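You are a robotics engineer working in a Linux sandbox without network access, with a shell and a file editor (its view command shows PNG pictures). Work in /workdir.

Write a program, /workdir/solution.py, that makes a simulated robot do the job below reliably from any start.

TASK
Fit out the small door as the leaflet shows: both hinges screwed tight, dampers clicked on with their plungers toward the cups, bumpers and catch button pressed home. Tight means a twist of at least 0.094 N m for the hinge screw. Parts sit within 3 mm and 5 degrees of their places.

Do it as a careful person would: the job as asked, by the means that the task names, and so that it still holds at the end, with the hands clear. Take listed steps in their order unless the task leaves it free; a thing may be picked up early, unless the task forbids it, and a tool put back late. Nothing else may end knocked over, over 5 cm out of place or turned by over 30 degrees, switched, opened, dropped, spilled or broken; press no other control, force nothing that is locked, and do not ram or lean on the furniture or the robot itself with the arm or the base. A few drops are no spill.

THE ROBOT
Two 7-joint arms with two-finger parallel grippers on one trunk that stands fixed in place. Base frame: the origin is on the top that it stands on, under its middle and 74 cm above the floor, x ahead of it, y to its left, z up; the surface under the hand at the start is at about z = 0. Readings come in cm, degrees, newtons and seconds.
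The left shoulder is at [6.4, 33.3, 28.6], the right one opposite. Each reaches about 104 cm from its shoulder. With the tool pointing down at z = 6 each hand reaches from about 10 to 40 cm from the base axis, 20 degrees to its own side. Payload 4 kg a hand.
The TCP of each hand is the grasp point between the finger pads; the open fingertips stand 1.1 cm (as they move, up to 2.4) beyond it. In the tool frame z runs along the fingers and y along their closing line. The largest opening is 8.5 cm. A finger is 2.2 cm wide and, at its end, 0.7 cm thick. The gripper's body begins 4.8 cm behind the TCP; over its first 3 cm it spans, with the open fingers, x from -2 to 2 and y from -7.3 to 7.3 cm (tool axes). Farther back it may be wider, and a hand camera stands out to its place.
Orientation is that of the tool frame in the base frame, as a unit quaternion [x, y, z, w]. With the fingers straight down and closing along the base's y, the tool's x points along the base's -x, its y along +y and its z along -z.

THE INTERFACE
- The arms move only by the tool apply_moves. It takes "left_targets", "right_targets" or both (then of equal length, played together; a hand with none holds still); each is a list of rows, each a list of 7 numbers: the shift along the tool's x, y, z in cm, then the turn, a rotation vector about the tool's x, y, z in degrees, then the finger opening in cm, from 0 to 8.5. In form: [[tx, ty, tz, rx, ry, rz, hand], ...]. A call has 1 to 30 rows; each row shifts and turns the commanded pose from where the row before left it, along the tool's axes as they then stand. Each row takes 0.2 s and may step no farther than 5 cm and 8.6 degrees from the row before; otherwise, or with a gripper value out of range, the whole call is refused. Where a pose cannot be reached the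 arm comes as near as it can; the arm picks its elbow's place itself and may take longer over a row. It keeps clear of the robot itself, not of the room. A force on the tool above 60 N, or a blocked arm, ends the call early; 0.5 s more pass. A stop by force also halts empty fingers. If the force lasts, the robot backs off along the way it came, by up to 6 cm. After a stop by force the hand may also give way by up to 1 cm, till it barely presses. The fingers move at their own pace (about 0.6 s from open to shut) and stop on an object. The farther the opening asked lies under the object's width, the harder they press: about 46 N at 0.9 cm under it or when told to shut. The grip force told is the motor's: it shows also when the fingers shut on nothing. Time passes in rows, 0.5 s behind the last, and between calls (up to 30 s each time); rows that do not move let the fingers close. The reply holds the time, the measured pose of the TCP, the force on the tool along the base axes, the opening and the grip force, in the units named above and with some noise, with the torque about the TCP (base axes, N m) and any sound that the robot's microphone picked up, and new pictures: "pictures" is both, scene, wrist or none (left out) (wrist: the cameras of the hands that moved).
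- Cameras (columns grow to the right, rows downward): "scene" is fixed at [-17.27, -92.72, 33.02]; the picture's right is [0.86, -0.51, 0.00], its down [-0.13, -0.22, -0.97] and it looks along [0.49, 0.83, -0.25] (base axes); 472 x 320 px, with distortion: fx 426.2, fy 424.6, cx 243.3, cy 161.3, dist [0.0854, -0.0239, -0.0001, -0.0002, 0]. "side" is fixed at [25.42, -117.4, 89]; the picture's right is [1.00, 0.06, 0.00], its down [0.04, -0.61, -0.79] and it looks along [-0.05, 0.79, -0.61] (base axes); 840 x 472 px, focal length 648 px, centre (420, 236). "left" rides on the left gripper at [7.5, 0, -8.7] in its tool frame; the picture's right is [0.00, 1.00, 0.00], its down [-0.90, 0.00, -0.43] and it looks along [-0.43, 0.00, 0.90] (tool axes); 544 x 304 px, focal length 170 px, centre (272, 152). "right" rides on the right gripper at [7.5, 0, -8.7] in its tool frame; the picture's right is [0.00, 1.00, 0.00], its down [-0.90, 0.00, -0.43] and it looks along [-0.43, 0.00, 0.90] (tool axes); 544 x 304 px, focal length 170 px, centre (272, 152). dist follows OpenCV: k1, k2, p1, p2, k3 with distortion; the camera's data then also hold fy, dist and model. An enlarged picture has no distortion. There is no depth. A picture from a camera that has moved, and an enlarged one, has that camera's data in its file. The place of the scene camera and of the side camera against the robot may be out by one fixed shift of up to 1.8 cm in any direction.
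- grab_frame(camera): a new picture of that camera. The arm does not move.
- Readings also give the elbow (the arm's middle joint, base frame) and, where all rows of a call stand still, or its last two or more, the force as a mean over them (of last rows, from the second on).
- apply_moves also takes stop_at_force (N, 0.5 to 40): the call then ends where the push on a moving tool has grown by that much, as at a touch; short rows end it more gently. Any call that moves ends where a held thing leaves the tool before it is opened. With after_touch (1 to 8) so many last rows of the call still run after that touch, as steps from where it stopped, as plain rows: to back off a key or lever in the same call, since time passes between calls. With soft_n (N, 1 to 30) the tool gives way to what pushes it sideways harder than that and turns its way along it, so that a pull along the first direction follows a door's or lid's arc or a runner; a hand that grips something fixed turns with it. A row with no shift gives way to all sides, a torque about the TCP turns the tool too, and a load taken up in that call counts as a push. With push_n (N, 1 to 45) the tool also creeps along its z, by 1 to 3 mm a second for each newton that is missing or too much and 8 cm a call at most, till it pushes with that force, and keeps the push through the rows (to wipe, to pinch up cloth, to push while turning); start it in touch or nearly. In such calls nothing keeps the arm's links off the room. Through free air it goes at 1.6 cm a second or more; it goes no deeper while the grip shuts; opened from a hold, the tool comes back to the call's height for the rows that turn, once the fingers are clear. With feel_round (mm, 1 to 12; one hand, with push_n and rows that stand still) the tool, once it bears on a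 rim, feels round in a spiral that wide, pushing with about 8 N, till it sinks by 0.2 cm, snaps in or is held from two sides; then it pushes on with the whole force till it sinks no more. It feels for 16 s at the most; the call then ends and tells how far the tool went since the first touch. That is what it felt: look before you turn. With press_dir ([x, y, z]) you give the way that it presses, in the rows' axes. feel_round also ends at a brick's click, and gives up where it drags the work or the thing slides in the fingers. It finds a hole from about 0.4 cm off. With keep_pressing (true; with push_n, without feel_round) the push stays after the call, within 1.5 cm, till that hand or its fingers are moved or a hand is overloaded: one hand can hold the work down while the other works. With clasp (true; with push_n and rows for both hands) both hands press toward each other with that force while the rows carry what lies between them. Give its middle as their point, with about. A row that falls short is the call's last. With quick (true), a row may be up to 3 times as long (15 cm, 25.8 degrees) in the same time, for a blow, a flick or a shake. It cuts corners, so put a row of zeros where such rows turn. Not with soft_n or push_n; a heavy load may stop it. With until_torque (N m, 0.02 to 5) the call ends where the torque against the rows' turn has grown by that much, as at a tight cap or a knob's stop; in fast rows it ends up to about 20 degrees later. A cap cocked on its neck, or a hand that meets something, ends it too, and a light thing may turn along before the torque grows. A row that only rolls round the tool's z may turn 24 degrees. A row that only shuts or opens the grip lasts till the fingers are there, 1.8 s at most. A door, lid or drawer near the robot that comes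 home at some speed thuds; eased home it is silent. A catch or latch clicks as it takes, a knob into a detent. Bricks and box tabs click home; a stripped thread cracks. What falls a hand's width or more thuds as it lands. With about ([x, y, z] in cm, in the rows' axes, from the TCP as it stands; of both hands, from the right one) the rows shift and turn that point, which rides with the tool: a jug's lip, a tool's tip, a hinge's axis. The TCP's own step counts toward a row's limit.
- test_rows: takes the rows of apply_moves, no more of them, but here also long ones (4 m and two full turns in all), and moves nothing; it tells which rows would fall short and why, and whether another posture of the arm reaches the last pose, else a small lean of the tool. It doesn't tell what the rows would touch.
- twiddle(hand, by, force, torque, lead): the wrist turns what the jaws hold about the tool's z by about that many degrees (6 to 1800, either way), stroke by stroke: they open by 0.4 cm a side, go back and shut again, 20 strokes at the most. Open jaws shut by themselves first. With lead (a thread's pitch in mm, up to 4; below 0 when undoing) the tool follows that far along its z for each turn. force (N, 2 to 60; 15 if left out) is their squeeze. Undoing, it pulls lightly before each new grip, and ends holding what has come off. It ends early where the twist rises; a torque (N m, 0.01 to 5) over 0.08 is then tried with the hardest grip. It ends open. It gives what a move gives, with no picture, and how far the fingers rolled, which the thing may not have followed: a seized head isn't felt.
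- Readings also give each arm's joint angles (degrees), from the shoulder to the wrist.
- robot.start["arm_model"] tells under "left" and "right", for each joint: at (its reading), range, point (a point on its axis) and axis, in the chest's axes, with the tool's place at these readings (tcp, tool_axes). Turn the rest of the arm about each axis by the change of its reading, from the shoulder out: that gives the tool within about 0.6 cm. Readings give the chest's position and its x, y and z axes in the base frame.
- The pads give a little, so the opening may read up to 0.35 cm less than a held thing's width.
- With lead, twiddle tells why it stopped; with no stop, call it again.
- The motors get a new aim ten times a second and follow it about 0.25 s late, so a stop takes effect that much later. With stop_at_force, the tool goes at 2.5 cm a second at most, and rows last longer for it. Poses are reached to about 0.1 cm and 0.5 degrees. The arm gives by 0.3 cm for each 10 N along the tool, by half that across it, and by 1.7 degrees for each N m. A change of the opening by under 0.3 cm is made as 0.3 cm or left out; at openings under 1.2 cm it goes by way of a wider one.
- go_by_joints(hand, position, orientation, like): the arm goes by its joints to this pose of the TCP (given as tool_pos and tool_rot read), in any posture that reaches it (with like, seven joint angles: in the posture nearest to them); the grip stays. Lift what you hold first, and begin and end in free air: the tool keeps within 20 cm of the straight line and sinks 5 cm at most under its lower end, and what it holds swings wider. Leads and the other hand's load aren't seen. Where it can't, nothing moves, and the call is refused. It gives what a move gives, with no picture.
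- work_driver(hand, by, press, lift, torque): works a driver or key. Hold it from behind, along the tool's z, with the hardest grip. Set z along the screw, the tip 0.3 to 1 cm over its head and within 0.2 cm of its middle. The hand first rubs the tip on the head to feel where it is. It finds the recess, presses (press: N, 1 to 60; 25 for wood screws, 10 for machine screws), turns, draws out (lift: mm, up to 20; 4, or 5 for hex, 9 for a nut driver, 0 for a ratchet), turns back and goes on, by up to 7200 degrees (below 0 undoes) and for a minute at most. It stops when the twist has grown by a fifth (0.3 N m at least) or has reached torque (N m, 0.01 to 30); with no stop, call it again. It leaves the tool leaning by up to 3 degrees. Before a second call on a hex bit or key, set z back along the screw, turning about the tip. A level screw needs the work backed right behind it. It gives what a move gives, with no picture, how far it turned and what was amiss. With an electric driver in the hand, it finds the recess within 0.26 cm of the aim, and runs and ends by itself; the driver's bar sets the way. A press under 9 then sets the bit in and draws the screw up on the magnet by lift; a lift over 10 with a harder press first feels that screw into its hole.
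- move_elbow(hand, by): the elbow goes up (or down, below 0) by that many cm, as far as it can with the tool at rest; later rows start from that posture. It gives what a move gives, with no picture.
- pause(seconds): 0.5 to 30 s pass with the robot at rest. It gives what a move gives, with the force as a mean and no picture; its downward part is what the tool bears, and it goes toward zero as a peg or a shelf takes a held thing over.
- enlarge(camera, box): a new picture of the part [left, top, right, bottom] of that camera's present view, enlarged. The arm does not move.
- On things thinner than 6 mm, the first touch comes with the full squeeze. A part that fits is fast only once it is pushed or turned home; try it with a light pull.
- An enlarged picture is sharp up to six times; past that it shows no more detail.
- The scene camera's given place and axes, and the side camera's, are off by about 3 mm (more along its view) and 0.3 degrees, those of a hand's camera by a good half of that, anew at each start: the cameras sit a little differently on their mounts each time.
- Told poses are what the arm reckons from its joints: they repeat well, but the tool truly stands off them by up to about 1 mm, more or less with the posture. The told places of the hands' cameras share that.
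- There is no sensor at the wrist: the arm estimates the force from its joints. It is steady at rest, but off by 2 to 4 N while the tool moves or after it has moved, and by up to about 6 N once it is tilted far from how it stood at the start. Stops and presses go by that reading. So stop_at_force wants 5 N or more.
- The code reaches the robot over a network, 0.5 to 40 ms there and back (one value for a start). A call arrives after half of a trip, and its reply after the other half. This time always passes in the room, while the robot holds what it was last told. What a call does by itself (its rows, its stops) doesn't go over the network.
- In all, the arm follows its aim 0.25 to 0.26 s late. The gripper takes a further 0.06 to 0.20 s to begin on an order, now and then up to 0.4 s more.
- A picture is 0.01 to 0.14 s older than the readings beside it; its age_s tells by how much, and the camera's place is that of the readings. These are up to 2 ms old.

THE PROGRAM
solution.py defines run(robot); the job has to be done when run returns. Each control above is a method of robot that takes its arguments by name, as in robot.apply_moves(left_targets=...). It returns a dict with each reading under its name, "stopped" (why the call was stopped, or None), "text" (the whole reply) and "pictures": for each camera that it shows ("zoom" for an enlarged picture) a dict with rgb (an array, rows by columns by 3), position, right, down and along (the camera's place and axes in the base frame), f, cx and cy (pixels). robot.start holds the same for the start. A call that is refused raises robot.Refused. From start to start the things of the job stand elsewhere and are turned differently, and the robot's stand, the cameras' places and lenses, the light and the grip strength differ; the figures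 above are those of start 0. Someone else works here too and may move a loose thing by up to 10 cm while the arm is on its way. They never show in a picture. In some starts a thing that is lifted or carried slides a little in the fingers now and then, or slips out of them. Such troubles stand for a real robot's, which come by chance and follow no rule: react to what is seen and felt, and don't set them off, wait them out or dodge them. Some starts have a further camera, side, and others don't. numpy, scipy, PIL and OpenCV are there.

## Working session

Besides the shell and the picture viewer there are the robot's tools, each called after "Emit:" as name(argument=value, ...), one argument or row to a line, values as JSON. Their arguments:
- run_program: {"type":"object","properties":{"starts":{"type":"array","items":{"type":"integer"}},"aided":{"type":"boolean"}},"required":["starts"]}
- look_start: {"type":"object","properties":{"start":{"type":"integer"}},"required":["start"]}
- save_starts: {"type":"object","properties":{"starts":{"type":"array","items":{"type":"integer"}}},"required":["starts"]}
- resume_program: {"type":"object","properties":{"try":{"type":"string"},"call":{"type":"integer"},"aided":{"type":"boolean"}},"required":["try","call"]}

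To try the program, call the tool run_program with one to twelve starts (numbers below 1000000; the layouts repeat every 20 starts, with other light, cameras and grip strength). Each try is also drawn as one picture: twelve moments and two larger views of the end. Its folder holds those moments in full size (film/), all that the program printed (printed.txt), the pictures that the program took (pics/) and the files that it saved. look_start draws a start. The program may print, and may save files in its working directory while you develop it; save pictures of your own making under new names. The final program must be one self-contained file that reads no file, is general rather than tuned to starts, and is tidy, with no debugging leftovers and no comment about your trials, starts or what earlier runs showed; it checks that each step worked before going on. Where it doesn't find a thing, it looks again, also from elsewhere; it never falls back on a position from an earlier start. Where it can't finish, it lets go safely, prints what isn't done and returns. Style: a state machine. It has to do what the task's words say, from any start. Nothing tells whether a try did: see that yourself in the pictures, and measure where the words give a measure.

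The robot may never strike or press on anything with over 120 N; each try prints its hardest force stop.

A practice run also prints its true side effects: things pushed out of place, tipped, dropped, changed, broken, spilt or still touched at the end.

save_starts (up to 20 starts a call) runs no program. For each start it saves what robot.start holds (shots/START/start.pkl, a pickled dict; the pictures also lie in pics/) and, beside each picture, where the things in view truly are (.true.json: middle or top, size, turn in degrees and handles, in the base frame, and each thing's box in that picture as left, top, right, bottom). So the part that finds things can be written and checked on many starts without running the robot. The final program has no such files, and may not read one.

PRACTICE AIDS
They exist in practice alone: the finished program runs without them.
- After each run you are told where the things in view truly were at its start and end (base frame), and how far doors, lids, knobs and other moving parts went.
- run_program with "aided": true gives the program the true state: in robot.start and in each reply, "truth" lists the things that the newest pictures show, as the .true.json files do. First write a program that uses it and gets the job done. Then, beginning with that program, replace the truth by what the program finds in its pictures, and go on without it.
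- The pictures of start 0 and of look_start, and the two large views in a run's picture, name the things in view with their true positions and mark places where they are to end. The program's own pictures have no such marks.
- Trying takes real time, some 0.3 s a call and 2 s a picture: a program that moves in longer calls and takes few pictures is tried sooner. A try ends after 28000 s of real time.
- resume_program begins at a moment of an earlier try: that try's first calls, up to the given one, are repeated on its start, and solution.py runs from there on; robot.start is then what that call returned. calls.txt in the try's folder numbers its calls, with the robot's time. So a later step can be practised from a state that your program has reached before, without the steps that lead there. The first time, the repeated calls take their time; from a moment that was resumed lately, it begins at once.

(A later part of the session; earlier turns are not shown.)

```bash
cd /workdir; cat src/f_fit.py src/g_find.py src/h_pegs.py
```

```text
# ----------------------------------------------------------------------------- fitting shapes to pictures

def ramp(values, low, high):
    """-1 at low and beyond, 1 at high and beyond."""
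    return np.clip((2.0 * values - low - high) / (high - low), -1.0, 1.0).astype(np.float32)


def blur(image, sigma):
    return cv2.GaussianBlur(image, (0, 0), max(sigma, 0.3))


def match(plan, evidence, solid, poses, band=0.0):
    """Slides a shape's outline over a plan of evidence (1: thing, -1: no thing, 0: unknown), for
    each of some poses. Gives (evidence inside less that in a band round it, in cm2, pose), best first."""
    found = []
    for pose in poses:
        inside = np.float32(plan.cover(Body(solid, pose).blocks))
        pattern = 2.0 * inside - cv2.dilate(inside, disc(band / plan.step)) if band else inside
        left, top, width, tall = cv2.boundingRect(np.uint8(pattern != 0))
        if width:
            scores = cv2.filter2D(evidence, -1, pattern[top:top + tall, left:left + width],
                                  borderType=cv2.BORDER_CONSTANT)
            _, score, _, (column, row) = cv2.minMaxLoc(scores)
            shift = plan.step * np.array([column - width // 2 - left, row - tall // 2 - top, 0.0])
            found.append((score * plan.step ** 2, pose.shifted(shift)))
    return sorted(found, key=lambda entry: -entry[0])


class Sight:
    """A view for a fit: what is evidence of the thing in it, and which bodies may hide the thing."""

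    def __init__(self, view, evidence=None, hiders=(), edge_weight=1.0):
        self.view, self.hiders, self.edge_weight = view, [*view.hand, *hiders], edge_weight
        self.faint = 0.04 if evidence is None else 0.1      # the contrast at which an edge counts half
        self.layers = np.dstack([view.tones[..., :2], view.tones[..., 0] * 0.0 if evidence is None else evidence])

    def probe(self, solid, pose, reach, pitch):
        """The shape's edge points, the directions across them, and how much the
        picture looks like an edge when each is shifted across, by pitch after pitch up to reach."""
        view, eye = self.view, self.view.camera.pos
        points, tangents, across, side = solid.edges(pose.local(eye))
        world, outward = pose.at(points), across @ pose.rot.T
        pixels = view.pixels(world)
        seen = np.all((pixels > 2) & (pixels < np.array(view.rgb.shape[1::-1]) - 3), axis=1)
        for body in self.hiders:
            for offset in (-0.05, 0.05):
                seen &= ~body.hides(eye, world + offset * outward)
        shifts = pitch * np.arange(-int(reach / pitch) - 1, int(reach / pitch) + 2)
        table = np.full((len(points), len(shifts)), 0.25, np.float32)      # what a hidden edge counts
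        if not seen.any():
            return points, outward, table
        world, pixels = world[seen], pixels[seen]
        normal = (view.pixels(world + 0.01 * outward[seen]) - pixels) / 0.01
        along = (view.pixels(world + 0.01 * tangents[seen] @ pose.rot.T) - pixels) / 0.01
        lines = pixels[:, None] + normal[:, None] * shifts[:, None]
        profiles = sum(cv2.remap(self.layers, np.float32(lines + s * solid.step * along[:, None]), None,
                                 cv2.INTER_LINEAR, borderMode=cv2.BORDER_REPLICATE) for s in (-0.4, -0.13, 0.13, 0.4)) / 4
        sigma = max(0.9 / view.scale(world[0]), 0.018) / pitch
        slopes = 2.5 * sigma * ndimage.gaussian_filter1d(profiles[..., :2], sigma, axis=1, order=1)
        strength = slopes[..., 0] ** 2 + slopes[..., 1] ** 2
        peak = ndimage.maximum_filter1d(strength, 2 * int(2.5 * sigma) + 1, axis=1)
        edge = (strength / (peak + 1e-9)) ** 2 * strength / (strength + self.faint ** 2)
        wide = max(sigma, 0.05 / pitch, 0.2 * reach / pitch)
        step = -1.25 * wide * ndimage.gaussian_filter1d(profiles[..., 2], wide, axis=1, order=1)
        table[seen] = self.edge_weight * edge + side[seen, None] * step
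        return points, outward, table


def fit(solid, place, spread, sights, pull=0.0):
    """The pose place(x) at which a shape's edges lie best on those in the pictures, and how well they do.
    Each x is sought within its spread round 0, to which it is drawn by pull."""
    spread, chance = np.array(spread, float), np.random.default_rng(0)
    x, score = np.zeros(len(spread)), 0.0
    for share in (1.0, 0.4, 0.2, 0.08):
        pose = place(x)
        moved = [place(x + 0.01 * share * spread * one) for one in np.eye(len(x))]
        sweep = np.sqrt(sum(np.max(np.sum((m.at(solid.corners) - pose.at(solid.corners)) ** 2, 1)) for m in moved)) / 0.01
        pitch = max(0.7 / max(sight.view.scale(pose.pos) for sight in sights), 0.012, sweep / 70)
        reach = sweep + 8 * pitch
        points, outward, table = (np.vstack(column) for column in
                                  zip(*(sight.probe(solid, pose, reach, pitch) for sight in sights)))
        if np.count_nonzero(np.ptp(table, axis=1)) < 8:
            return pose, 0.0
        gains = np.array([np.sum((m.at(points) - pose.at(points)) * outward, 1) for m in moved]) / (0.01 * pitch)
        middle, rows = table.shape[1] // 2, table.shape[1] * np.arange(len(points))
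        best, width = np.zeros(len(x)), np.full(len(x), 0.55)
        for count in (150 * len(x), 200, 150, 100):
            smooth = ndimage.gaussian_filter1d(table, max(0.5, 0.12 * np.median(np.abs(gains.T) @ width)), axis=1).ravel()
            trials = np.clip(best + width * chance.standard_normal((count, len(x))), -1.0, 1.0)
            trials[0] = best
            where = np.clip(trials @ gains + middle, 0, 2 * middle - 1.001)
            index, part = where.astype(int) + rows, where % 1.0
            scores = np.mean(smooth[index] * (1 - part) + smooth[index + 1] * part, axis=1)
            order = np.argsort(pull * np.sum((x / spread + share * trials) ** 2, 1) - scores)
            best, width, score = trials[order[:3]].mean(0), 0.3 * width + 0.5 * trials[order[:12]].std(0), scores[order[0]]
        x = x + share * spread * best
    return place(x), float(score)


CLEAR, FAINT = 0.26, 0.09      # the clarity from which on a large and a small shape are taken to be there


def clarity(solid, pose, sights):
    """How much more the pictures look like edges at a shape's visible edges than beside them."""
    table = np.vstack([sight.probe(solid, pose, 0.35, 0.015)[2] for sight in sights])
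    table = ndimage.maximum_filter1d(table[np.ptp(table, axis=1) > 0], 5, axis=1)
    return float(table[:, table.shape[1] // 2].mean() - table.mean()) if len(table) > 15 else 0.0


def slide(pose):
    """Poses shifted by x[0], x[1] and turned by x[2] on the level."""
    return lambda x: pose.nudged((x[0], x[1], 0.0), (0.0, 0.0, x[2]))


def fit_held(solid, grasp, views, spread, touch=None):
    """The tool's pose in the frame of a thing that it holds, and how well that fits the views. The thing
    may have shifted and turned between the pads; at the tool pose touch, its lowest point lay on the door."""
    hold = grasp.tool.inverse()
    pivot = hold.at(grasp.point)

    def place(x):
        rot = from_vector(x[3:])
        pose = Pose(pivot + x[:3] + rot @ (hold.pos - pivot), rot @ hold.rot)
        if touch is not None:
            pose = pose.shifted((DOOR_TOP - (touch @ pose).at(solid.corners)[:, 2].min()) * UP @ touch.rot)
        return pose

    sights = [Sight(view.of_load()) for view in views]
    pose, _ = fit(solid, place, spread, sights, 0.01)
    return pose.inverse(), clarity(solid, pose, sights)


# ----------------------------------------------------------------------------- finding the larger things

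def speckled(view, scale):
    """Evidence of chipboard, in a view with so many pixels to a cm."""
    light = view.tones[..., 0]
    rough = np.uint8(np.clip(1000.0 * np.abs(blur(light, 0.04 * scale) - blur(light, 0.16 * scale)), 0, 255))
    return ramp(cv2.medianBlur(rough, 2 * min(int(0.35 * scale), 25) + 1), 20.0, 60.0)


def colourless(view, scale):
    """Evidence of metal, paper or grey plastic, as against wood and chipboard."""
    return ramp(cv2.morphologyEx(view.tones[..., 1], cv2.MORPH_CLOSE, disc(0.17 * scale)), 0.3, 0.1)


def green(view, scale):
    return ramp(blur(view.tones[..., 2], 0.05 * scale), 0.15, 0.4)


def orange(view, scale):
    tones = blur(view.tones, 0.05 * scale)
    return np.minimum(ramp(tones[..., 1], 0.8, 1.2), ramp(tones[..., 2], 0.15, 0.0))


def yellow(view, scale):
    tones = blur(view.tones, 0.03 * scale)
    glint = view.rgb[..., :2].min(2) > 238.0
    return np.minimum(ramp(tones[..., 1] + 0.5 * glint, 0.5, 0.9), ramp(tones[..., 2], 0.08, 0.22))


def beech(view, scale):
    """Evidence of the block's wood, which is a shade redder than the table's."""
    _, warm, greenness = cv2.split(blur(view.tones, 0.1 * scale))
    shade, wooden = greenness - 0.15 * warm, np.abs(warm - 0.5) < 0.2
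    return ramp(shade - np.median(shade[wooden]), -0.005, -0.025) * wooden


def search(view, evidence, solid, poses, reach, step, band, known=()):
    """Matches a shape at some poses within a reach of the first one, leaving known bodies out."""
    plan = Plan(view, poses[0].pos[2], poses[0].pos, reach, step)
    free = ~view.cover([block for body in known for block in body.blocks], 2)
    smooth = blur(evidence * free, 0.4 * step * view.scale(poses[0].pos))
    return match(plan, plan.lay(smooth) * plan.seen, solid, poses, band)


def all_round(place, step, whole=360, rot=np.eye(3)):
    return [Pose(place, rot_z(yaw) @ rot) for yaw in range(0, whole, step)]


def find_board(view, solid, centre, reach, known):
    place = np.r_[centre[:2], BOARD_TOP]
    evidence = speckled(view, view.scale(place))
    score, pose = search(view, evidence, solid, all_round(place, 4, 180), reach, 0.3, 1.2, known)[0]
    if score < 0.4 * np.prod(np.ptp(solid.corners[:, :2], axis=0)):
        return None
    return fit(solid, slide(pose), (0.5, 0.5, 3.0), [Sight(view, evidence, known, 0.3)])[0]


def find_leaflet(view, centre, reach, known):
    place = np.r_[centre[:2], 0.0]
    evidence = colourless(view, view.scale(place))
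    poses = [Pose(place, rot_z(yaw) @ rot_y(LEAFLET_LEAN)) for yaw in range(-30, 31, 2)]
    score, pose = search(view, evidence, LEAFLET, poses, reach, 0.5, 2.0, known)[0]
    return pose if score > 500.0 else None


def find_driver(view, solid, top, colour, centre, reach):
    """A screwdriver that stands upright, known by its colour."""
    place = np.r_[centre[:2], top]
    evidence = colour(view, view.scale(place))
    score, pose = search(view, evidence, solid, all_round(place, 6, 90), reach, 0.2, 0.6)[0]
    return pose if score > 0.4 * np.ptp(solid.corners[:, 0]) ** 2 else None


def fit_driver(view, guess):
    """The electric screwdriver's pose from the white cross on its top, and how well its handle fits there."""
    scale = view.scale(guess.pos)
    evidence = green(view, scale)
    _, labels, stats, centres = cv2.connectedComponentsWithStats(np.uint8(evidence < 0.0))
    crosses = [view.on_plane(centre, DRIVER_TOP) for (*_, width, tall, area), centre in zip(stats, centres)
               if 0.25 < area / scale ** 2 < 0.8 and 0.6 < width / scale < 1.5 and 0.6 < tall / scale < 1.5]
    fits = [(cross, *fit(DRIVER, slide(Pose(cross, guess.rot)), (0.15, 0.15, 10.0), [Sight(view, evidence)])) for cross in crosses]
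    return max([(guess, 0.0)] + [(Pose(cross, pose.rot), score) for cross, pose, score in fits], key=lambda entry: entry[1])


def find_bit(view, guess):
    """The tip of the screwdriver in the hand, in the tool frame, or None. The bit shows beyond the green handle's end."""
    view = view.of_load()
    plan = Plan(view, guess[2], guess - (1.0, 0.0, 0.0), (3.5, 4.5), 0.02)
    rows, columns = np.nonzero(blur(plan.lay(green(view, view.scale(guess))), 2.0) > 0.3)
    if len(rows) < 500:
        return None
    end = columns.max()
    middle = np.mean(np.percentile(rows[columns > end - 15], (1, 99)))
    light = blur(plan.lay(view.tones[..., 0]), 1.2)
    sides, front = np.zeros((2, 61, 121), np.float32)
    sides[[13, 47], 4:42], sides[[16, 44], 48:60], front[22:39, [44, 65]] = 1.0, 1.0, 1.0
    fits = sum(cv2.filter2D(np.tanh(np.abs(np.gradient(light, axis=axis)) / 0.015), -1, pattern / pattern.sum())
               for axis, pattern in enumerate((sides, front)))
    row, column = np.indices(fits.shape)
    fits -= ((row - middle) / 25.0) ** 2 + ((column - end - 78.0) / 40.0) ** 2
    _, score, _, best = cv2.minMaxLoc(fits)
    return plan.point(*best) if score > 0.6 else None


def find_block(views, driver, hand_driver):
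    """The block that the two screwdrivers stand in."""
    place = np.r_[(driver.pos + hand_driver.pos)[:2] / 2, BLOCK_TOP]
    guess = Pose(place, rot_z(heading(driver.pos - hand_driver.pos) + 90.0))
    known = [Body(DRIVER, driver), Body(HAND_DRIVER, hand_driver)]
    sights = [Sight(view, beech(view, view.scale(place)), known, 0.5) for view in views]
    return fit(BLOCK, slide(guess), (0.6, 0.8, 7.0), sights)[0]


def fit_hinge(views, guess, known, spread=(0.4, 0.4, 0.5, 4.0, 5.0, 4.0)):
    """A hinge's pose on a board or on the table, where it may lie askew."""
    pivot = guess.at([3.0, 0.0, 0.5])

    def place(x):
        rot = rot_z(x[3]) @ guess.rot @ rot_y(x[4]) @ rot_x(x[5])
        return Pose(pivot + x[:3] - rot @ [3.0, 0.0, 0.5], rot)

    sights = [Sight(view, colourless(view, view.scale(pivot)), known) for view in views]
    return fit(HINGE, place, spread, sights, 0.01)


def fit_seated_hinge(view, seat, known):
    """The seat of a hinge in the door. Until it is screwed down, its arm sags a little."""
    def place(x):
        return slide(seat)(x) @ Pose((0.9, 0.0, 0.0), rot_y(1.5 + x[3])) @ Pose((-0.9, 0.0, 0.0))

    sights = [Sight(view, None, [*known, Body(DOOR, seat.raised(-FLANGE - 0.03))])]
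    pose, _ = fit(HINGE, place, (0.6, 0.6, 4.0, 2.0), sights)
    return Pose(np.r_[pose.pos[:2], seat.pos[2]], rot_z(pose.yaw)), clarity(HINGE, pose, sights)


def fit_door(view, guess, known):
    """The door's pose from its outline, or None."""
    evidence = colourless(view, view.scale(guess.pos))
    poses = [guess.nudged(turned=(0.0, 0.0, yaw)) for yaw in range(-40, 41, 2)]
    score, pose = search(view, evidence, DOOR, poses, 32.0, 0.3, 1.5, known)[0]
    return fit(DOOR, slide(pose), (0.5, 0.5, 2.5), [Sight(view, evidence, known, 0.5)])[0] if score > 300.0 else None


def find_hinges(view, centre, reach, known):
    """The hinges in a view, best first."""
    evidence = colourless(view, view.scale(np.r_[centre[:2], BOARD_TOP]))
    found, known = [], list(known)
    for _ in range(2):
        poses = [pose for height, tilt in ((BOARD_TOP + 0.3, 3.0), (1.6, -6.0))
                 for pose in all_round(np.r_[centre[:2], height], 5, 360, rot_y(tilt))]
        score, pose = search(view, evidence, HINGE, poses, reach, 0.15, 0.5, known)[0]
        if score > 10.0:
            found.append((score, fit_hinge([view], pose, known)))
            known.append(Body(HINGE, pose))
    return found


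def find_dampers(view, centre, reach, known):
    """The dampers that sit on the rails of their board, best first."""
    place = np.r_[centre[:2], RAIL_TOP + 1.3]
    evidence = colourless(view, view.scale(place))
    found, known = [], list(known)
    for _ in range(2):
        score, pose = search(view, evidence, DAMPER, all_round(place, 6), reach, 0.12, 0.5, known)[0]
        if score > 3.0:
            found.append((score, fit(DAMPER, slide(pose), (0.4, 0.4, 6.0), [Sight(view, evidence, known)])))
            known.append(Body(DAMPER, pose))
    return found


# ----------------------------------------------------------------------------- finding the small parts

def surroundings(image, scale):
    """The median of an image over a few cm."""
    shrink = max(1.0, scale / 5.0)
    small = cv2.resize(image, None, fx=1 / shrink, fy=1 / shrink, interpolation=cv2.INTER_AREA)
    return cv2.resize(ndimage.median_filter(small, 15), image.shape[::-1])


def on_smooth(view, scale, light):
    """Evidence of something black or with fine detail, on a smooth and light face."""
    detail = blur(np.abs(light - blur(light, max(1.5, 0.035 * scale))), 0.02 * scale) * view.unhidden
    rough = cv2.erode(cv2.morphologyEx(detail, cv2.MORPH_CLOSE, disc(0.14 * scale)), disc(0.045 * scale))
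    return np.maximum(ramp(rough - np.median(detail[view.unhidden]), 0.003, 0.016),
                      ramp(light - surroundings(light, scale), -0.5, -0.9))


def unlike_ground(view, scale, grounds, known):
    """Evidence of a small part on the table or on one of the grounds (boards and door)."""
    light, warm, _ = cv2.split(np.where(view.unhidden[..., None], view.tones, np.median(view.tones[view.unhidden], axis=0)))
    filled = cv2.morphologyEx(warm, cv2.MORPH_CLOSE, disc(0.1 * scale))
    if scale > 25.0:
        evidence = ramp(blur(warm, 0.02 * scale) / np.clip(surroundings(warm, scale), 0.3, 0.9), 0.92, 0.6)
    else:
        evidence = ramp(filled / np.clip(surroundings(filled, scale), 0.38, 0.7), 0.72, 0.35)
    for ground in grounds:
        top = ground.pose.at(ground.solid.corners[1::2])
        face = cv2.erode(np.uint8(view.cover([top])), disc(0.2 * scale)) > 0
        evidence[view.cover(ground.blocks, (0.35 if ground.solid is DOOR else 0.2) * scale)] = 0.0
        if face.any() and ground.solid is DOOR:
            evidence[face] = on_smooth(view, scale, light)[face]
            evidence[view.cover([ground.pose.at(ring(*cup, 2.2, 16)[0]) for cup in CUPS])] = 0.0
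        elif face.any():
            evidence[face] = ramp(filled / np.median(filled[face]), 0.62, 0.3)[face]
    evidence[view.cover([block for body in known for block in body.blocks], 0.15 * scale)] = 0.0
    brass = yellow(view, scale) * ~view.cover([block for body in known if body.solid is LEAFLET_ZONE for block in body.blocks])
    return np.where(brass > 0.0, np.maximum(evidence, brass), evidence) * view.unhidden


def ground_at(point, grounds):
    """The height of the surface under a point."""
    for ground in grounds:
        if np.all(np.abs(ground.pose.local(point)[:2]) < ground.solid.corners[:, :2].max(0)):
            return ground.pose.pos[2]
    return 0.0


def blobs(view, evidence, scale, grounds):
    """The points on the table or the grounds where something of a small part's size may be."""
    count, _, stats, centres = cv2.connectedComponentsWithStats(np.uint8(blur(evidence, 0.08 * scale) > 0.3))
    points = []
    for area, centre in zip(stats[1:, cv2.CC_STAT_AREA], centres[1:]):
        for height in sorted({0.0} | {ground.pose.pos[2] for ground in grounds}, reverse=True):
            point = view.on_plane(centre, height + 0.5)
            if ground_at(point, grounds) == height and 0.2 < area / view.scale(point) ** 2 < 7.0:
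                points.append(np.r_[point[:2], height])
                break
    return points


def sight_of(view, point, room):
    """A view made ready for fitting a small part that rests at a point."""
    evidence = unlike_ground(view, view.scale(point), room.grounds, room.fittings)
    return Sight(view, evidence, room.fittings + [body for body in room.grounds if body.pose.pos[2] > point[2] + 0.1])


def identify(views, point, room):
    """The small part that some close views show at a point, or None."""
    sights = [sight_of(view, point, room) for view in views]
    plan = Plan(views[0], point[2] + 0.5, point, 2.4, 0.06)
    laid = plan.lay(blur(sights[0].layers[..., 2], 0.02 * views[0].scale(point)))
    brass = [yellow(view, view.scale(point)) > 0.0 for view in views]
    readings = []
    for peg in PEGS:
        for tilt in peg.rests + ((0.0,) if point[2] == BOARD_TOP else ()):
            poses = [peg.lying(point, tilt, yaw) for yaw in range(0, 360, 12 if tilt % 180 else 360)]
            found = match(plan, laid, peg.solid if tilt else peg.cap, poses if tilt else [Pose(point + peg.stands * UP)], 0.12)
            for _, pose in found[:1] + [entry for entry in found if abs(wrap(entry[1].yaw - found[0][1].yaw)) > 70][:1]:
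                part = Part(peg, pose, tilt, point[2])
                edges = [part.fit(sights[0], 0.3, 16.0)]
                twins = [part] + [Part(peg, part.pose, tilt, point[2]) for _ in sights[1:]]
                edges += [twin.fit(sight, 0.25, 5.0) for twin, sight in zip(twins[1:], sights[1:])]
                masks = [view.cover(twin.blocks) & view.unhidden for view, twin in zip(views, twins)]
                areas = [sight.layers[mask, 2].sum() / sight.view.scale(point) ** 2 for sight, mask in zip(sights, masks)]
                gold = max(is_brass[mask].sum() / (mask.sum() + 1.0) for is_brass, mask in zip(brass, masks))
                if (gold > 0.3) == (peg is BUTTON):
                    readings.append((np.mean(edges) + 0.25 * (not tilt), np.mean(areas), part))
    largest = max([0.7] + [area for _, area, _ in readings])
    scores = [edges + 0.5 * area / largest for edges, area, _ in readings]
    best = readings[np.argmax(scores)] if scores and max(scores) > 0.6 else None
    return best[2] if best and best[1] > 0.1 else None


def fit_offered(peg, guess, views, holder):
    """The pose of a part that the other hand holds out by its stem, and how well it fits the views."""
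    def place(x):
        return guess @ Pose(x[:3], from_vector((x[3], x[4], 0.0)))

    sights = [Sight(view, None, [holder]) for view in views]
    pose, _ = fit(peg.solid, place, (0.5, 0.5, 0.5, 8.0, 8.0), sights, 0.02)
    return pose, clarity(peg.solid, pose, sights)


def fit_standing(peg, pose, view):
    """Where a view shows a part standing upright near a pose, and how well."""
    sights = [Sight(view)]
    pose, _ = fit(peg.cap, slide(pose), (0.3, 0.3, 0.1), sights)
    return pose, clarity(peg.cap, pose, sights)
```

```bash
cd /workdir; cat src/h_things.py src/i_room.py
```

```text
# ----------------------------------------------------------------------------- the things to be handled

FIT, PASS, MOVE = range(3)      # a grasp serves to fit a thing, to pass it to the other hand, or only to move it

PITCHES = (0, -10, 10, -20, 20, -30, 30, -40, 40, -50, 50)
OFFSETS = (0.0, -0.45, 0.45, -0.85, 0.85)


class Grasp:
    """A way to hold a thing: the tool's pose in the thing's frame and the width between the pads.
    A point of the thing lies between the pads, x off their middle and depth behind their tips."""

    def __init__(self, rot, point, x, depth, width, slack):
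        self.tool = Pose(point - rot @ [x, 0.0, fingertip(width) - depth], rot)
        self.point, self.width, self.opening = np.array(point, float), width, round(width + slack, 2)
        self.use, self.cost, self.failures = FIT, 0.6 * abs(x), 0

    @property
    def tips(self):
        return self.tool.at(corners(span(PAD), (0.0,), (fingertip(self.width),)))

    def serving(self, use, cost=0.0):
        self.use, self.cost = use, self.cost + cost
        return self


class Loose(Body):
    """A thing that rests on a ground of some height. The hand looks at it from its standoff
    before it takes it, knows it where it fits with its likeness, and frees it by its lift."""

    standoff, likeness, lift = 3.0, 0.45, 2.5

    def __init__(self, name, solid, pose, ground):
        super().__init__(solid, pose)
        self.name, self.whole, self.ground, self.tried = name, solid, ground, []

    def awkward_grasps(self):
        return ()


class Hinge(Loose):
    def __init__(self, pose, ground):
        super().__init__("hinge", HINGE, pose, ground)

    def grasps(self):
        for yaw, pitch, along, x in product((0, 180), PITCHES[:9], (3.6, 4.6), (0.0, 0.5)):
            yield Grasp(aim(yaw, pitch), (along, 0.0, 0.95), x * np.sign(pitch), 0.6, 1.5, 1.8).serving(FIT, along - 3.6)

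    def refit(self, view, room):
        self.pose, score = fit_hinge([view], self.pose, room.fittings, (0.5, 0.5, 0.1, 4.0, 1.0, 1.0))
        return score


class Damper(Loose):
    def __init__(self, pose, ground):
        super().__init__("damper", DAMPER, pose, ground)

    def grasps(self):
        for yaw, pitch in product((0, 180), PITCHES[:9]):
            yield Grasp(aim(yaw, pitch), (0.0, 0.0, -0.5), 0.01 * pitch, 0.45, 2.2, 1.2)

    def refit(self, view, room):
        sight = Sight(view, colourless(view, view.scale(self.pose.pos)), room.fittings)
        self.pose, score = fit(DAMPER, slide(self.pose), (0.5, 0.5, 5.0), [sight])
        return score


class Driver(Loose):
    """The electric screwdriver. It is held so that its bar does not hide the bit from the camera."""

    standoff, lift = 4.0, 9.5

    def __init__(self, pose):
        super().__init__("screwdriver", DRIVER_ZONE, pose, 0.0)
        self.whole = DRIVER_IN_HAND

    def grasps(self):
        for yaw in (90.0, -90.0):
            yield Grasp(aim(yaw), (0.0, 0.0, -2.3), 0.0, fingertip(4.2), 4.2, 2.0)

    def refit(self, view, room):
        self.pose, score = fit_driver(view, self.pose)
        return score


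class Part(Loose):
    """A screw, bumper or button, tilted so far from upright."""

    standoff, lift = 0.0, 2.0

    def __init__(self, peg, pose, tilt, ground):
        super().__init__(peg.name, peg.solid if tilt else peg.cap, pose, ground)
        self.peg, self.whole, self.tilt = peg, peg.solid, tilt

    def fit(self, sight, reach, angle):
        """Moves it to where a picture shows it, and tells how well it fits there."""
        self.pose, score = fit(self.solid, slide(self.pose), (reach, reach, angle if self.tilt % 180 else 0.1), [sight])
        return score

    def refit(self, view, room):
        return self.fit(sight_of(view, np.r_[self.pose.pos[:2], self.ground], room), 0.45, 12.0)

    def grasps(self):
        """The grasps across its head or its stem."""
        peg, inward, lies = self.peg, self.pose.rot.T, self.tilt % 180
        along = heading(self.pose.rot[:, 2]) if lies else self.pose.yaw
        for yaw, pitch, x in product(range(0, 360, 180 if lies else 20), PITCHES + (-60,), OFFSETS):
            rot = inward @ aim(along + yaw, pitch)
            head = Grasp(rot, (0.0, 0.0, 0.0), x, 0.36 if lies and peg is BUTTON else 0.25, 2.0 * peg.radius, 0.9)
            upright = rot[2, 2] < -0.7 and head.tips[:, 2].min() + peg.tip > 0.7
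            stem_hidden = 0.07 * max(0.0, -pitch)
            yield head.serving(FIT, 2.0 * (1.0 + rot[2, 2]) + stem_hidden) if upright else head.serving(MOVE)
            stem = Grasp(rot, (0.0, 0.0, 0.28 - peg.tip), x, 0.28, STEM, 1.0)
            if self.tilt == 180.0 and stem.tips[:, 2].max() < -peg.head / 2 - 0.22:
                yield stem.serving(PASS)
        if 75.0 < self.tilt < 100.0:
            point = np.array([0.0, 0.0, 0.3 - peg.tip])
            depth = min(0.4, self.pose.at(point)[2] - self.ground - 0.03)
            for yaw, side in ((0.0, -1.0), (180.0, 1.0)):
                x = side * (PAD - (0.42 if peg is SCREW else 0.3))
                yield Grasp(inward @ aim(along + yaw), point, x, depth, STEM, 1.0).serving(PASS, -0.5 * side)

    def awkward_grasps(self):
        """Grasps from any side, on whatever comes between the pads, for a part in a tight corner."""
        points = self.pose.at(self.solid.points)
        middle = self.pose.pos if self.tilt % 180 == 0 else points.mean(0)
        for yaw, pitch, roll in product(range(0, 360, 15), PITCHES + (-5, 5, -15, 15), (0, -8, 8)):
            rot = aim(yaw, pitch) @ rot_x(roll)
            local = (points - middle) @ rot
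            reach = np.ptp(local[:, 1]) / 2 + 0.4 + PAD_THICKNESS
            for x in OFFSETS + (-1.15, 1.15):
                lowest = middle[2] - x * rot[2, 0] - PAD * abs(rot[2, 0]) - reach * abs(rot[2, 1])
                depth = (self.ground + 0.06 - lowest) / rot[2, 2]
                inside = np.minimum(PAD - np.abs(local[:, 0] + x), depth - local[:, 2])
                held, near = local[inside > 0.17], local[inside > -0.1]
                if len(held) > 8 and np.ptp(held[:, 1]) > max(0.45, np.ptp(near[:, 1]) - 0.2):
                    ends = [held[side * held[:, 1] > (side * held[:, 1]).max() - 0.05].mean(0) for side in (-1, 1)]
                    skew = np.linalg.norm(swing(ends[1] - ends[0], (0.0, 1.0, 0.0)))
                    point, width = middle + rot[:, 1] * (ends[0][1] + ends[1][1]) / 2, np.ptp(held[:, 1])
                    grasp = Grasp(self.pose.rot.T @ rot, self.pose.local(point), x, depth, width, 0.7 + -width % 0.25)
                    yield grasp.serving(MOVE, 2.0 + 0.1 * abs(roll) + 0.1 * skew)

    def offered(self, across):
        """The grasp on its head from straight above, with the pads' edges along a direction."""
        edge = unit(np.r_[across[:2], 0.0])
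        rot = np.column_stack([edge, np.cross(-UP, edge), -UP])
        return Grasp(rot, (0.0, 0.0, 0.0), 0.0, 0.22, 2.0 * self.peg.radius, 0.8)


# ----------------------------------------------------------------------------- keeping clear

TABLE = Solid([(span(150.0), span(150.0), (-10.0, 0.0))], step=100.0)
UNKNOWN = Solid([((12.0, 80.0), span(80.0), (0.0, 27.0))], step=100.0)
COLUMN = Solid([(span(4.8), span(2.0), (0.0, 33.0)), (span(2.0), span(4.8), (0.0, 33.0))], step=100.0)
POLE = Solid([(span(4.5), span(4.5), (0.0, 90.0))], step=100.0)
DRIVER_ZONE = Solid([(span(2.15), span(2.15), (-13.4, 0.0)), (span(3.8), span(0.5), (-12.3, -11.3)),
                     (span(1.0), span(1.0), (-15.6, -13.4))], step=100.0)
HAND_DRIVER_ZONE = Solid([(span(1.8), span(1.8), (-12.6, 0.2))], step=100.0)
DRIVER_IN_HAND = Solid([(span(2.1), span(2.1), (-13.4, 0.0)), (span(4.3), span(0.6), (-12.5, -11.0)),
                        (span(0.9), span(0.9), (-17.0, -13.4)), (span(0.3), span(0.3), (-DRIVER_LENGTH, -17.0))], step=100.0)
WRIST = Solid([(span(a * radius), span(b * radius), zs) for radius, zs in ((4.1, (-10.5, -7.0)), (4.6, (-35.0, -10.5)))
               for a, b in ((1.0, 0.41), (0.41, 1.0), (0.74, 0.74))]
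              + [((3.8, 10.4), span(2.2), (-12.5, -8.1)), ((4.6, 7.5), span(4.6), (-21.0, -14.0))], step=100.0)
TOUCHING = -0.12          # the room to spare where a pad just touches something


def boxes_of(bodies):
    """The middles, axes and half sizes of the boxes round the blocks of some bodies."""
    return (np.vstack([body.pose.at(body.solid.middles) for body in bodies]),
            np.vstack([[body.pose.rot] * len(body.solid.middles) for body in bodies]),
            np.vstack([body.solid.halves for body in bodies]))


def limbs(starts, ends, radius):
    """Boxes round the links of an arm."""
    along = unit(ends - starts)
    side = unit(np.cross(along, (0.01, 0.0, 1.0)))
    halves = np.full(starts.shape, radius)
    halves[:, 0] += np.linalg.norm(ends - starts, axis=1) / 2
    return (starts + ends) / 2, np.stack([along, side, np.cross(along, side)], axis=2), halves


def gaps(ours, theirs, enough):
    """For each of our boxes, the gap to the nearest of theirs, exact only where it is less than enough."""
    offset = theirs[0][None] - ours[0][:, None]
    outside = np.abs(np.einsum("nmi,mij->nmj", offset, theirs[1])) - theirs[2]
    near, other = np.nonzero(outside.max(2) - np.linalg.norm(ours[2], axis=1)[:, None] < enough)
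    a, b = ours[1][near].transpose(0, 2, 1), theirs[1][other].transpose(0, 2, 1)
    axes = np.concatenate([a, b, unit(np.cross(a[:, :, None], b[:, None] + 1e-4).reshape(-1, 9, 3))], axis=1)
    apart = (np.abs(axes @ offset[near, other, :, None]) - np.abs(axes @ ours[1][near]) @ ours[2][near, :, None]
             - np.abs(axes @ theirs[1][other]) @ theirs[2][other, :, None])
    least = np.full(len(ours[0]), float(enough))
    np.minimum.at(least, near, apart.max(axis=(1, 2), initial=-np.inf))
    return least


class Room:
    """What is known of the things on the table."""

    def __init__(self, shoulders):
        self.fixed = [Body(TABLE, Pose(np.zeros(3))), Body(POLE, Pose(np.zeros(3)))]
        self.fixed += [Body(COLUMN, Pose(np.r_[at[:2], 0.0], rot_z(yaw))) for at in shoulders for yaw in (0, 45)]
        self.things = {}
        self.loose = []

    def named(self, *beginnings):
        return [body for name, body in self.things.items() if name.startswith(beginnings)]

    @property
    def grounds(self):
        return self.named("door", "screw board", "hinge board")

    @property
    def fittings(self):
        """All but the grounds and the loose things."""
        return self.fixed[1:] + [body for body in self.things.values() if body not in self.grounds]

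    def forget(self, thing):
        self.loose[:] = [other for other in self.loose if other is not thing]
        for name in [name for name, other in self.things.items() if other is thing]:
            del self.things[name]

    def bodies(self, but=()):
        return [body for body in self.fixed + list(self.things.values()) + self.loose if body not in but]


def hover(pose):
    """Where the tool waits, and looks, before it comes down to a pose."""
    return pose.backed(2.0).raised(1.3)


class Hand(Arm):
    """An arm that plans its ways round the things in the room, and uses its camera."""

    def __init__(self, robot, name):
        super().__init__(robot, name)
        self.eye = Eye(self)
        self.room = self.other = self.held = self.grasp = None
        self.side = np.sign(self.kin.shoulder[1])
        self.home = Pose([26.0, 56.0 * self.side, 33.0], aim(180.0 + 45.0 * self.side))
        self.hub = Pose([32.0, 14.0 * self.side, 36.0], aim(180.0))

    @property
    def load(self):
        """What the hand holds, in the tool frame."""
        return self.held and Body(self.held.whole, self.grasp.tool.inverse())

    def check_load(self):
        if self.held and self.gap < max(0.2, self.grasp.width - 0.8):
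            thing, self.held, self.grasp = self.held, None, None
            raise Lost(thing, self.pose.pos, "slipped out of the fingers")

    def outline(self, poses, gap, load):
        """The boxes round the hand, its load and its forearm at some poses, and the gap each should keep."""
        pos, rot = np.array([pose.pos for pose in poses]), np.array([pose.rot for pose in poses])
        own = [Body(fingers(round(gap, 1)), Pose(np.zeros(3))), Body(WRIST, Pose(np.zeros(3)))]
        middles, axes, halves = boxes_of(own + ([load] if load else []))
        _, wrist, elbow = self.kin.posture(poses)
        hand = (pos[:, None] + middles @ rot.transpose(0, 2, 1), rot[:, None] @ axes, np.tile(halves, (len(pos), 1, 1)))
        boxes = [np.concatenate([part, limb[:, None]], axis=1) for part, limb in zip(hand, limbs(wrist, elbow, 4.6))]
        margins = np.r_[0.02 + 0.035 * np.abs(2.4 - middles[:, 2]), 1.5]
        return [part.reshape(-1, *part.shape[2:]) for part in boxes], margins

    def spare(self, poses, gap=None, load=None, but=(), alone=False):
        """How much room the hand has to spare at each of some poses, up to 2 cm; if alone,
        once the other hand is parked."""
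        other = self.other
        elbow = other.kin.posture([other.home])[2] if alone else other.reading("elbow")[None]
        things = [boxes_of(self.room.bodies(but)), limbs(other.kin.shoulder[None], elbow, 5.0),
                  other.outline([other.home if alone else other.goal], other.gap, other.load)[0]]
        boxes, margins = self.outline(poses, self.opening if gap is None else gap, load)
        least = gaps(boxes, [np.concatenate(column) for column in zip(*things)], 4.0)
        return np.minimum((least.reshape(len(poses), -1) - margins).min(1), 2.0)

    def access(self, poses, gap, ground, but=()):
        """The room to spare beside the hand as it comes down to each of some poses over a ground
        of some height; -1 where it can't."""
        spare = np.full(len(poses), -1.0)
        under = [body for body in [self.room.fixed[0]] + self.room.grounds if body.pose.pos[2] < ground + 0.1]
        fine = np.nonzero(self.kin.reaches(poses) & self.kin.reaches([hover(pose) for pose in poses]))[0]
        if len(fine):
            fine = fine[self.spare([poses[k].raised(0.2) for k in fine], gap, None, but, True) > TOUCHING]
        if len(fine):
            path = [step for k in fine for step in (poses[k], poses[k].raised(1.0), hover(poses[k]))]
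            spare[fine] = self.spare(path, gap, None, [*but, *under], True).reshape(-1, 3).min(1)
        return spare

    def view_cost(self, pose, points):
        """How badly the camera sees some points from a tool pose."""
        eye = pose.at(CAMERA.pos)
        hidden = np.any([body.hides(eye, points) for body in self.room.fittings + self.room.grounds], axis=0).mean()
        return 6.0 * hidden + 0.06 * max(0.0, np.linalg.norm(swing(UP, eye - points.mean(0))) - 30.0)

    def strain(self, poses):
        """How near to their limits some poses take the joints; 100 where they are out of easy reach."""
        joints = self.kin.posture(poses)[0]
        strain = np.sum((joints[..., 3:] / (141.0, 163.0, 110.0, 163.0)) ** 4, axis=-1) + [[0.0], [0.5]]
        return np.where(self.kin.reaches(poses), np.where(self.kin.easy(joints), strain, 100.0).min(0), 100.0)

    def effort(self, a, b):
        return np.linalg.norm(b.pos - a.pos) / 4.0 + np.linalg.norm(to_vector(b.rot @ a.rot.T)) / 8.0

    def leg(self, a, b, joints, flipped, spares, loose):
        """The poses from a to b (none where both are high enough to go by the joints) and the joints
        at the end; None where the way is barred. It needs some room to spare at each end, and
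        unless loose, the elbow has to stay up."""
        long_load = self.load is not None and self.load.solid is DRIVER_IN_HAND
        if min(a.pos[2], b.pos[2]) > 29.0 and not long_load:
            postures = self.kin.posture([b])[0][:, 0][::-1 if flipped else 1]
            easy = postures[self.kin.easy(postures)]
            if self.kin.reaches([b])[0] and (easy[0, 5] * joints[5] > 0.0 or min(a.pos[2], b.pos[2]) > 35.0):
                return [], easy[0]
        leg = None if flipped else self.kin.lead(joints, a, b)
        if leg is None or (abs(leg[1][2]) > max(40.0, abs(joints[2]) + 10.0) and not (long_load or loose)):
            return None
        close = [pose for p, q in zip([a] + leg[0], leg[0]) for pose in between(p, q, 0, 2.0, 4.0)]
        away = np.linalg.norm([[pose.pos - end.pos for end in (a, b)] for pose in close], axis=2)
        wanted = np.where(away < 9.0, spares, np.maximum(spares, 0.3)).min(1)
        return leg if np.all(self.spare(close, max(self.opening, self.gap), self.load) > wanted) else None

    def way_to(self, goal, loose):
        """The legs (poses, joints at the end, end) that lead to a goal through free air, or None."""
        nodes = [self.goal, goal, self.hub]
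        for end in nodes[:2]:
            upright = aim(lean_and_yaw(end.rot)[1])
            nodes += [Pose(np.r_[end.pos[:2], height], upright) for height in (20.0, 31.0, 44.0)]
            nodes += [end.raised(5.0), end.raised(13.0), end.backed(9.0).raised(1.0),
                      end.raised(max(30.0 - end.pos[2], 2.0))]
        nodes += [end.raised(max(36.0 - end.pos[2], 3.0)) for end in nodes[:2]]
        wanted = np.full(len(nodes), 0.2 if loose else 0.8)
        wanted[:2] = np.minimum(self.spare(nodes[:2], max(self.opening, self.gap), self.load) - 0.15, wanted[:2])
        queue, done, count = [(0.0, 0, 0.0, 0, 0, [], self.joints)], set(), 0
        while queue and wanted[1] > TOUCHING - 0.3:
            _, _, cost, last, index, legs, joints = heapq.heappop(queue)
            if index in done:
                continue
            if index != last:
                leg = self.leg(nodes[last], nodes[index], joints, index == len(nodes) - 1, wanted[[last, index]], loose)
                if leg is None or (index == 1 and not self.kin.comfortable(leg[1])):
                    continue
                legs, joints = legs + [(*leg, nodes[index])], leg[1]
            if index == 1:
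                return legs
            done.add(index)
            for k in set(range(len(nodes))) - done:
                total, count = cost + 2.0 + self.effort(nodes[index], nodes[k]), count + 1
                heapq.heappush(queue, (total + self.effort(nodes[k], goal), count, total, index, k, legs, joints))
        return None

    def travel(self, goal, loose=False):
        """Goes to a goal; tells whether there was a way."""
        if self.effort(self.goal, goal) < 0.2:
            return self.line(goal)
        self.raise_elbow()
        legs = self.way_to(goal, loose)
        for by_rows, stage in groupby(legs or [], key=lambda leg: bool(leg[0])):
            stage = list(stage)
            poses = [pose for leg in stage for pose in leg[0]]
            if not by_rows:
                _, joints, end = stage[-1]
                arrived = self.swing_to(end, joints) or (
                    self.swing_to(self.hub, self.kin.posture([self.hub])[0][0, 0]) and self.swing_to(end, joints))
                self.check_load()
                if not arrived:
                    return False
            elif not self.would_reach(poses):
                return False
            elif not (self.fly(poses) or (self.off(poses[-1])[0] < 2.0 and self.line(poses[-1]))):
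                self.check_load()
                raise Stuck(f"the {self.name} arm was held up on its way")
        return legs is not None

    def go(self, goal):
        if not (self.travel(goal) or self.travel(goal, True)):
            raise Stuck(f"the {self.name} arm finds no way")

    def move(self, goal, stride=0.5):
        """A short straight move close to things."""
        if not self.line(goal, stride, stop_at_force=12.0):
            raise Failed(f"the {self.name} hand met something")

    def park(self):
        if self.off(self.home)[0] > 2.0:
            self.go(self.home)

    def stations(self, point, distance, lean=0.0, unlike=None):
        """Poses to see a point from, best first. The line of sight should lean so much from
        the vertical, and differ from that of an earlier view."""
        poses = [Eye.station(point, distance + more, aim(yaw, pitch), above) for yaw in range(0, 360, 30)
                 for pitch, above in ((0, 22), (0, 5), (-20, 22), (-45, 22), (20, 22), (20, 5)) for more in (0, 7, 16)]
        poses = [pose for pose, fine in zip(poses, self.kin.reaches(poses)) if fine]
        poses = [pose for pose, spare in zip(poses, self.spare(poses) if poses else ()) if spare > 1.0]
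        around = point + np.vstack([ring(0.0, 0.0, 0.0, 0.7, 6)[0], 0.5 * UP])
        hiders = self.room.fittings + self.room.grounds
        options = []
        for pose, strain in zip(poses, self.strain(poses) if poses else ()):
            eye = pose.at(CAMERA.pos)
            line = unit(eye - point)
            cost = 3.0 * strain + 0.5 * self.effort(self.goal, pose) + 0.4 * abs(np.degrees(np.arccos(line[2])) - lean)
            cost += 0.9 * (np.linalg.norm(eye - point) - distance)
            cost += 8.0 * np.any([body.hides(eye, around) for body in hiders], axis=0).sum()
            if unlike is not None:
                cost += 0.8 * max(0.0, 50.0 - np.linalg.norm(swing(line, unit(unlike.camera.pos - point))))
            options.append((cost, pose))
        return [pose for cost, pose in sorted(options, key=lambda option: option[0]) if cost < 60.0]

    def look(self, points, margin=0.0, density=0.0):
        self.rest()
        return self.eye.look(points, margin, density)

    def peek(self, pose, points, heights):
        """Goes to a place above a pose from where neither hand nor load hides some points."""
        poses = [pose.raised(height).shifted(aside * level(way)) for height in heights
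                 for aside, way in [(0.0, 0), *product((1.2, 2.5, 4.0, 6.0), range(0, 360, 45))]]
        own = [Body(fingers(round(self.gap, 1)), Pose(np.zeros(3)))] + ([self.load] if self.held else [])
        costs = 3.0 * np.maximum(0.6 - self.spare(poses, self.gap, self.load), 0.0) + 9.0 * ~self.kin.reaches(poses)
        for k, station in enumerate(poses):
            hidden = [body.hides(CAMERA.pos, station.local(points)) for body in own]
            hidden += [body.hides(station.at(CAMERA.pos), points) for body in self.room.fittings]
            costs[k] += 6.0 * np.any(hidden, axis=0).mean() + 0.1 * np.linalg.norm(station.pos - pose.pos)
        self.go(poses[np.argmin(costs)])

    def look_at(self, point, distance, margin, lean=0.0, unlike=None, density=0.0):
        """Goes where a point can be seen well, and looks; None where there is no such place."""
        self.other.park()
        for station in self.stations(np.asarray(point, float), distance, lean, unlike)[:8]:
            if self.travel(station):
                return self.look(point, margin, density)
        return None
```

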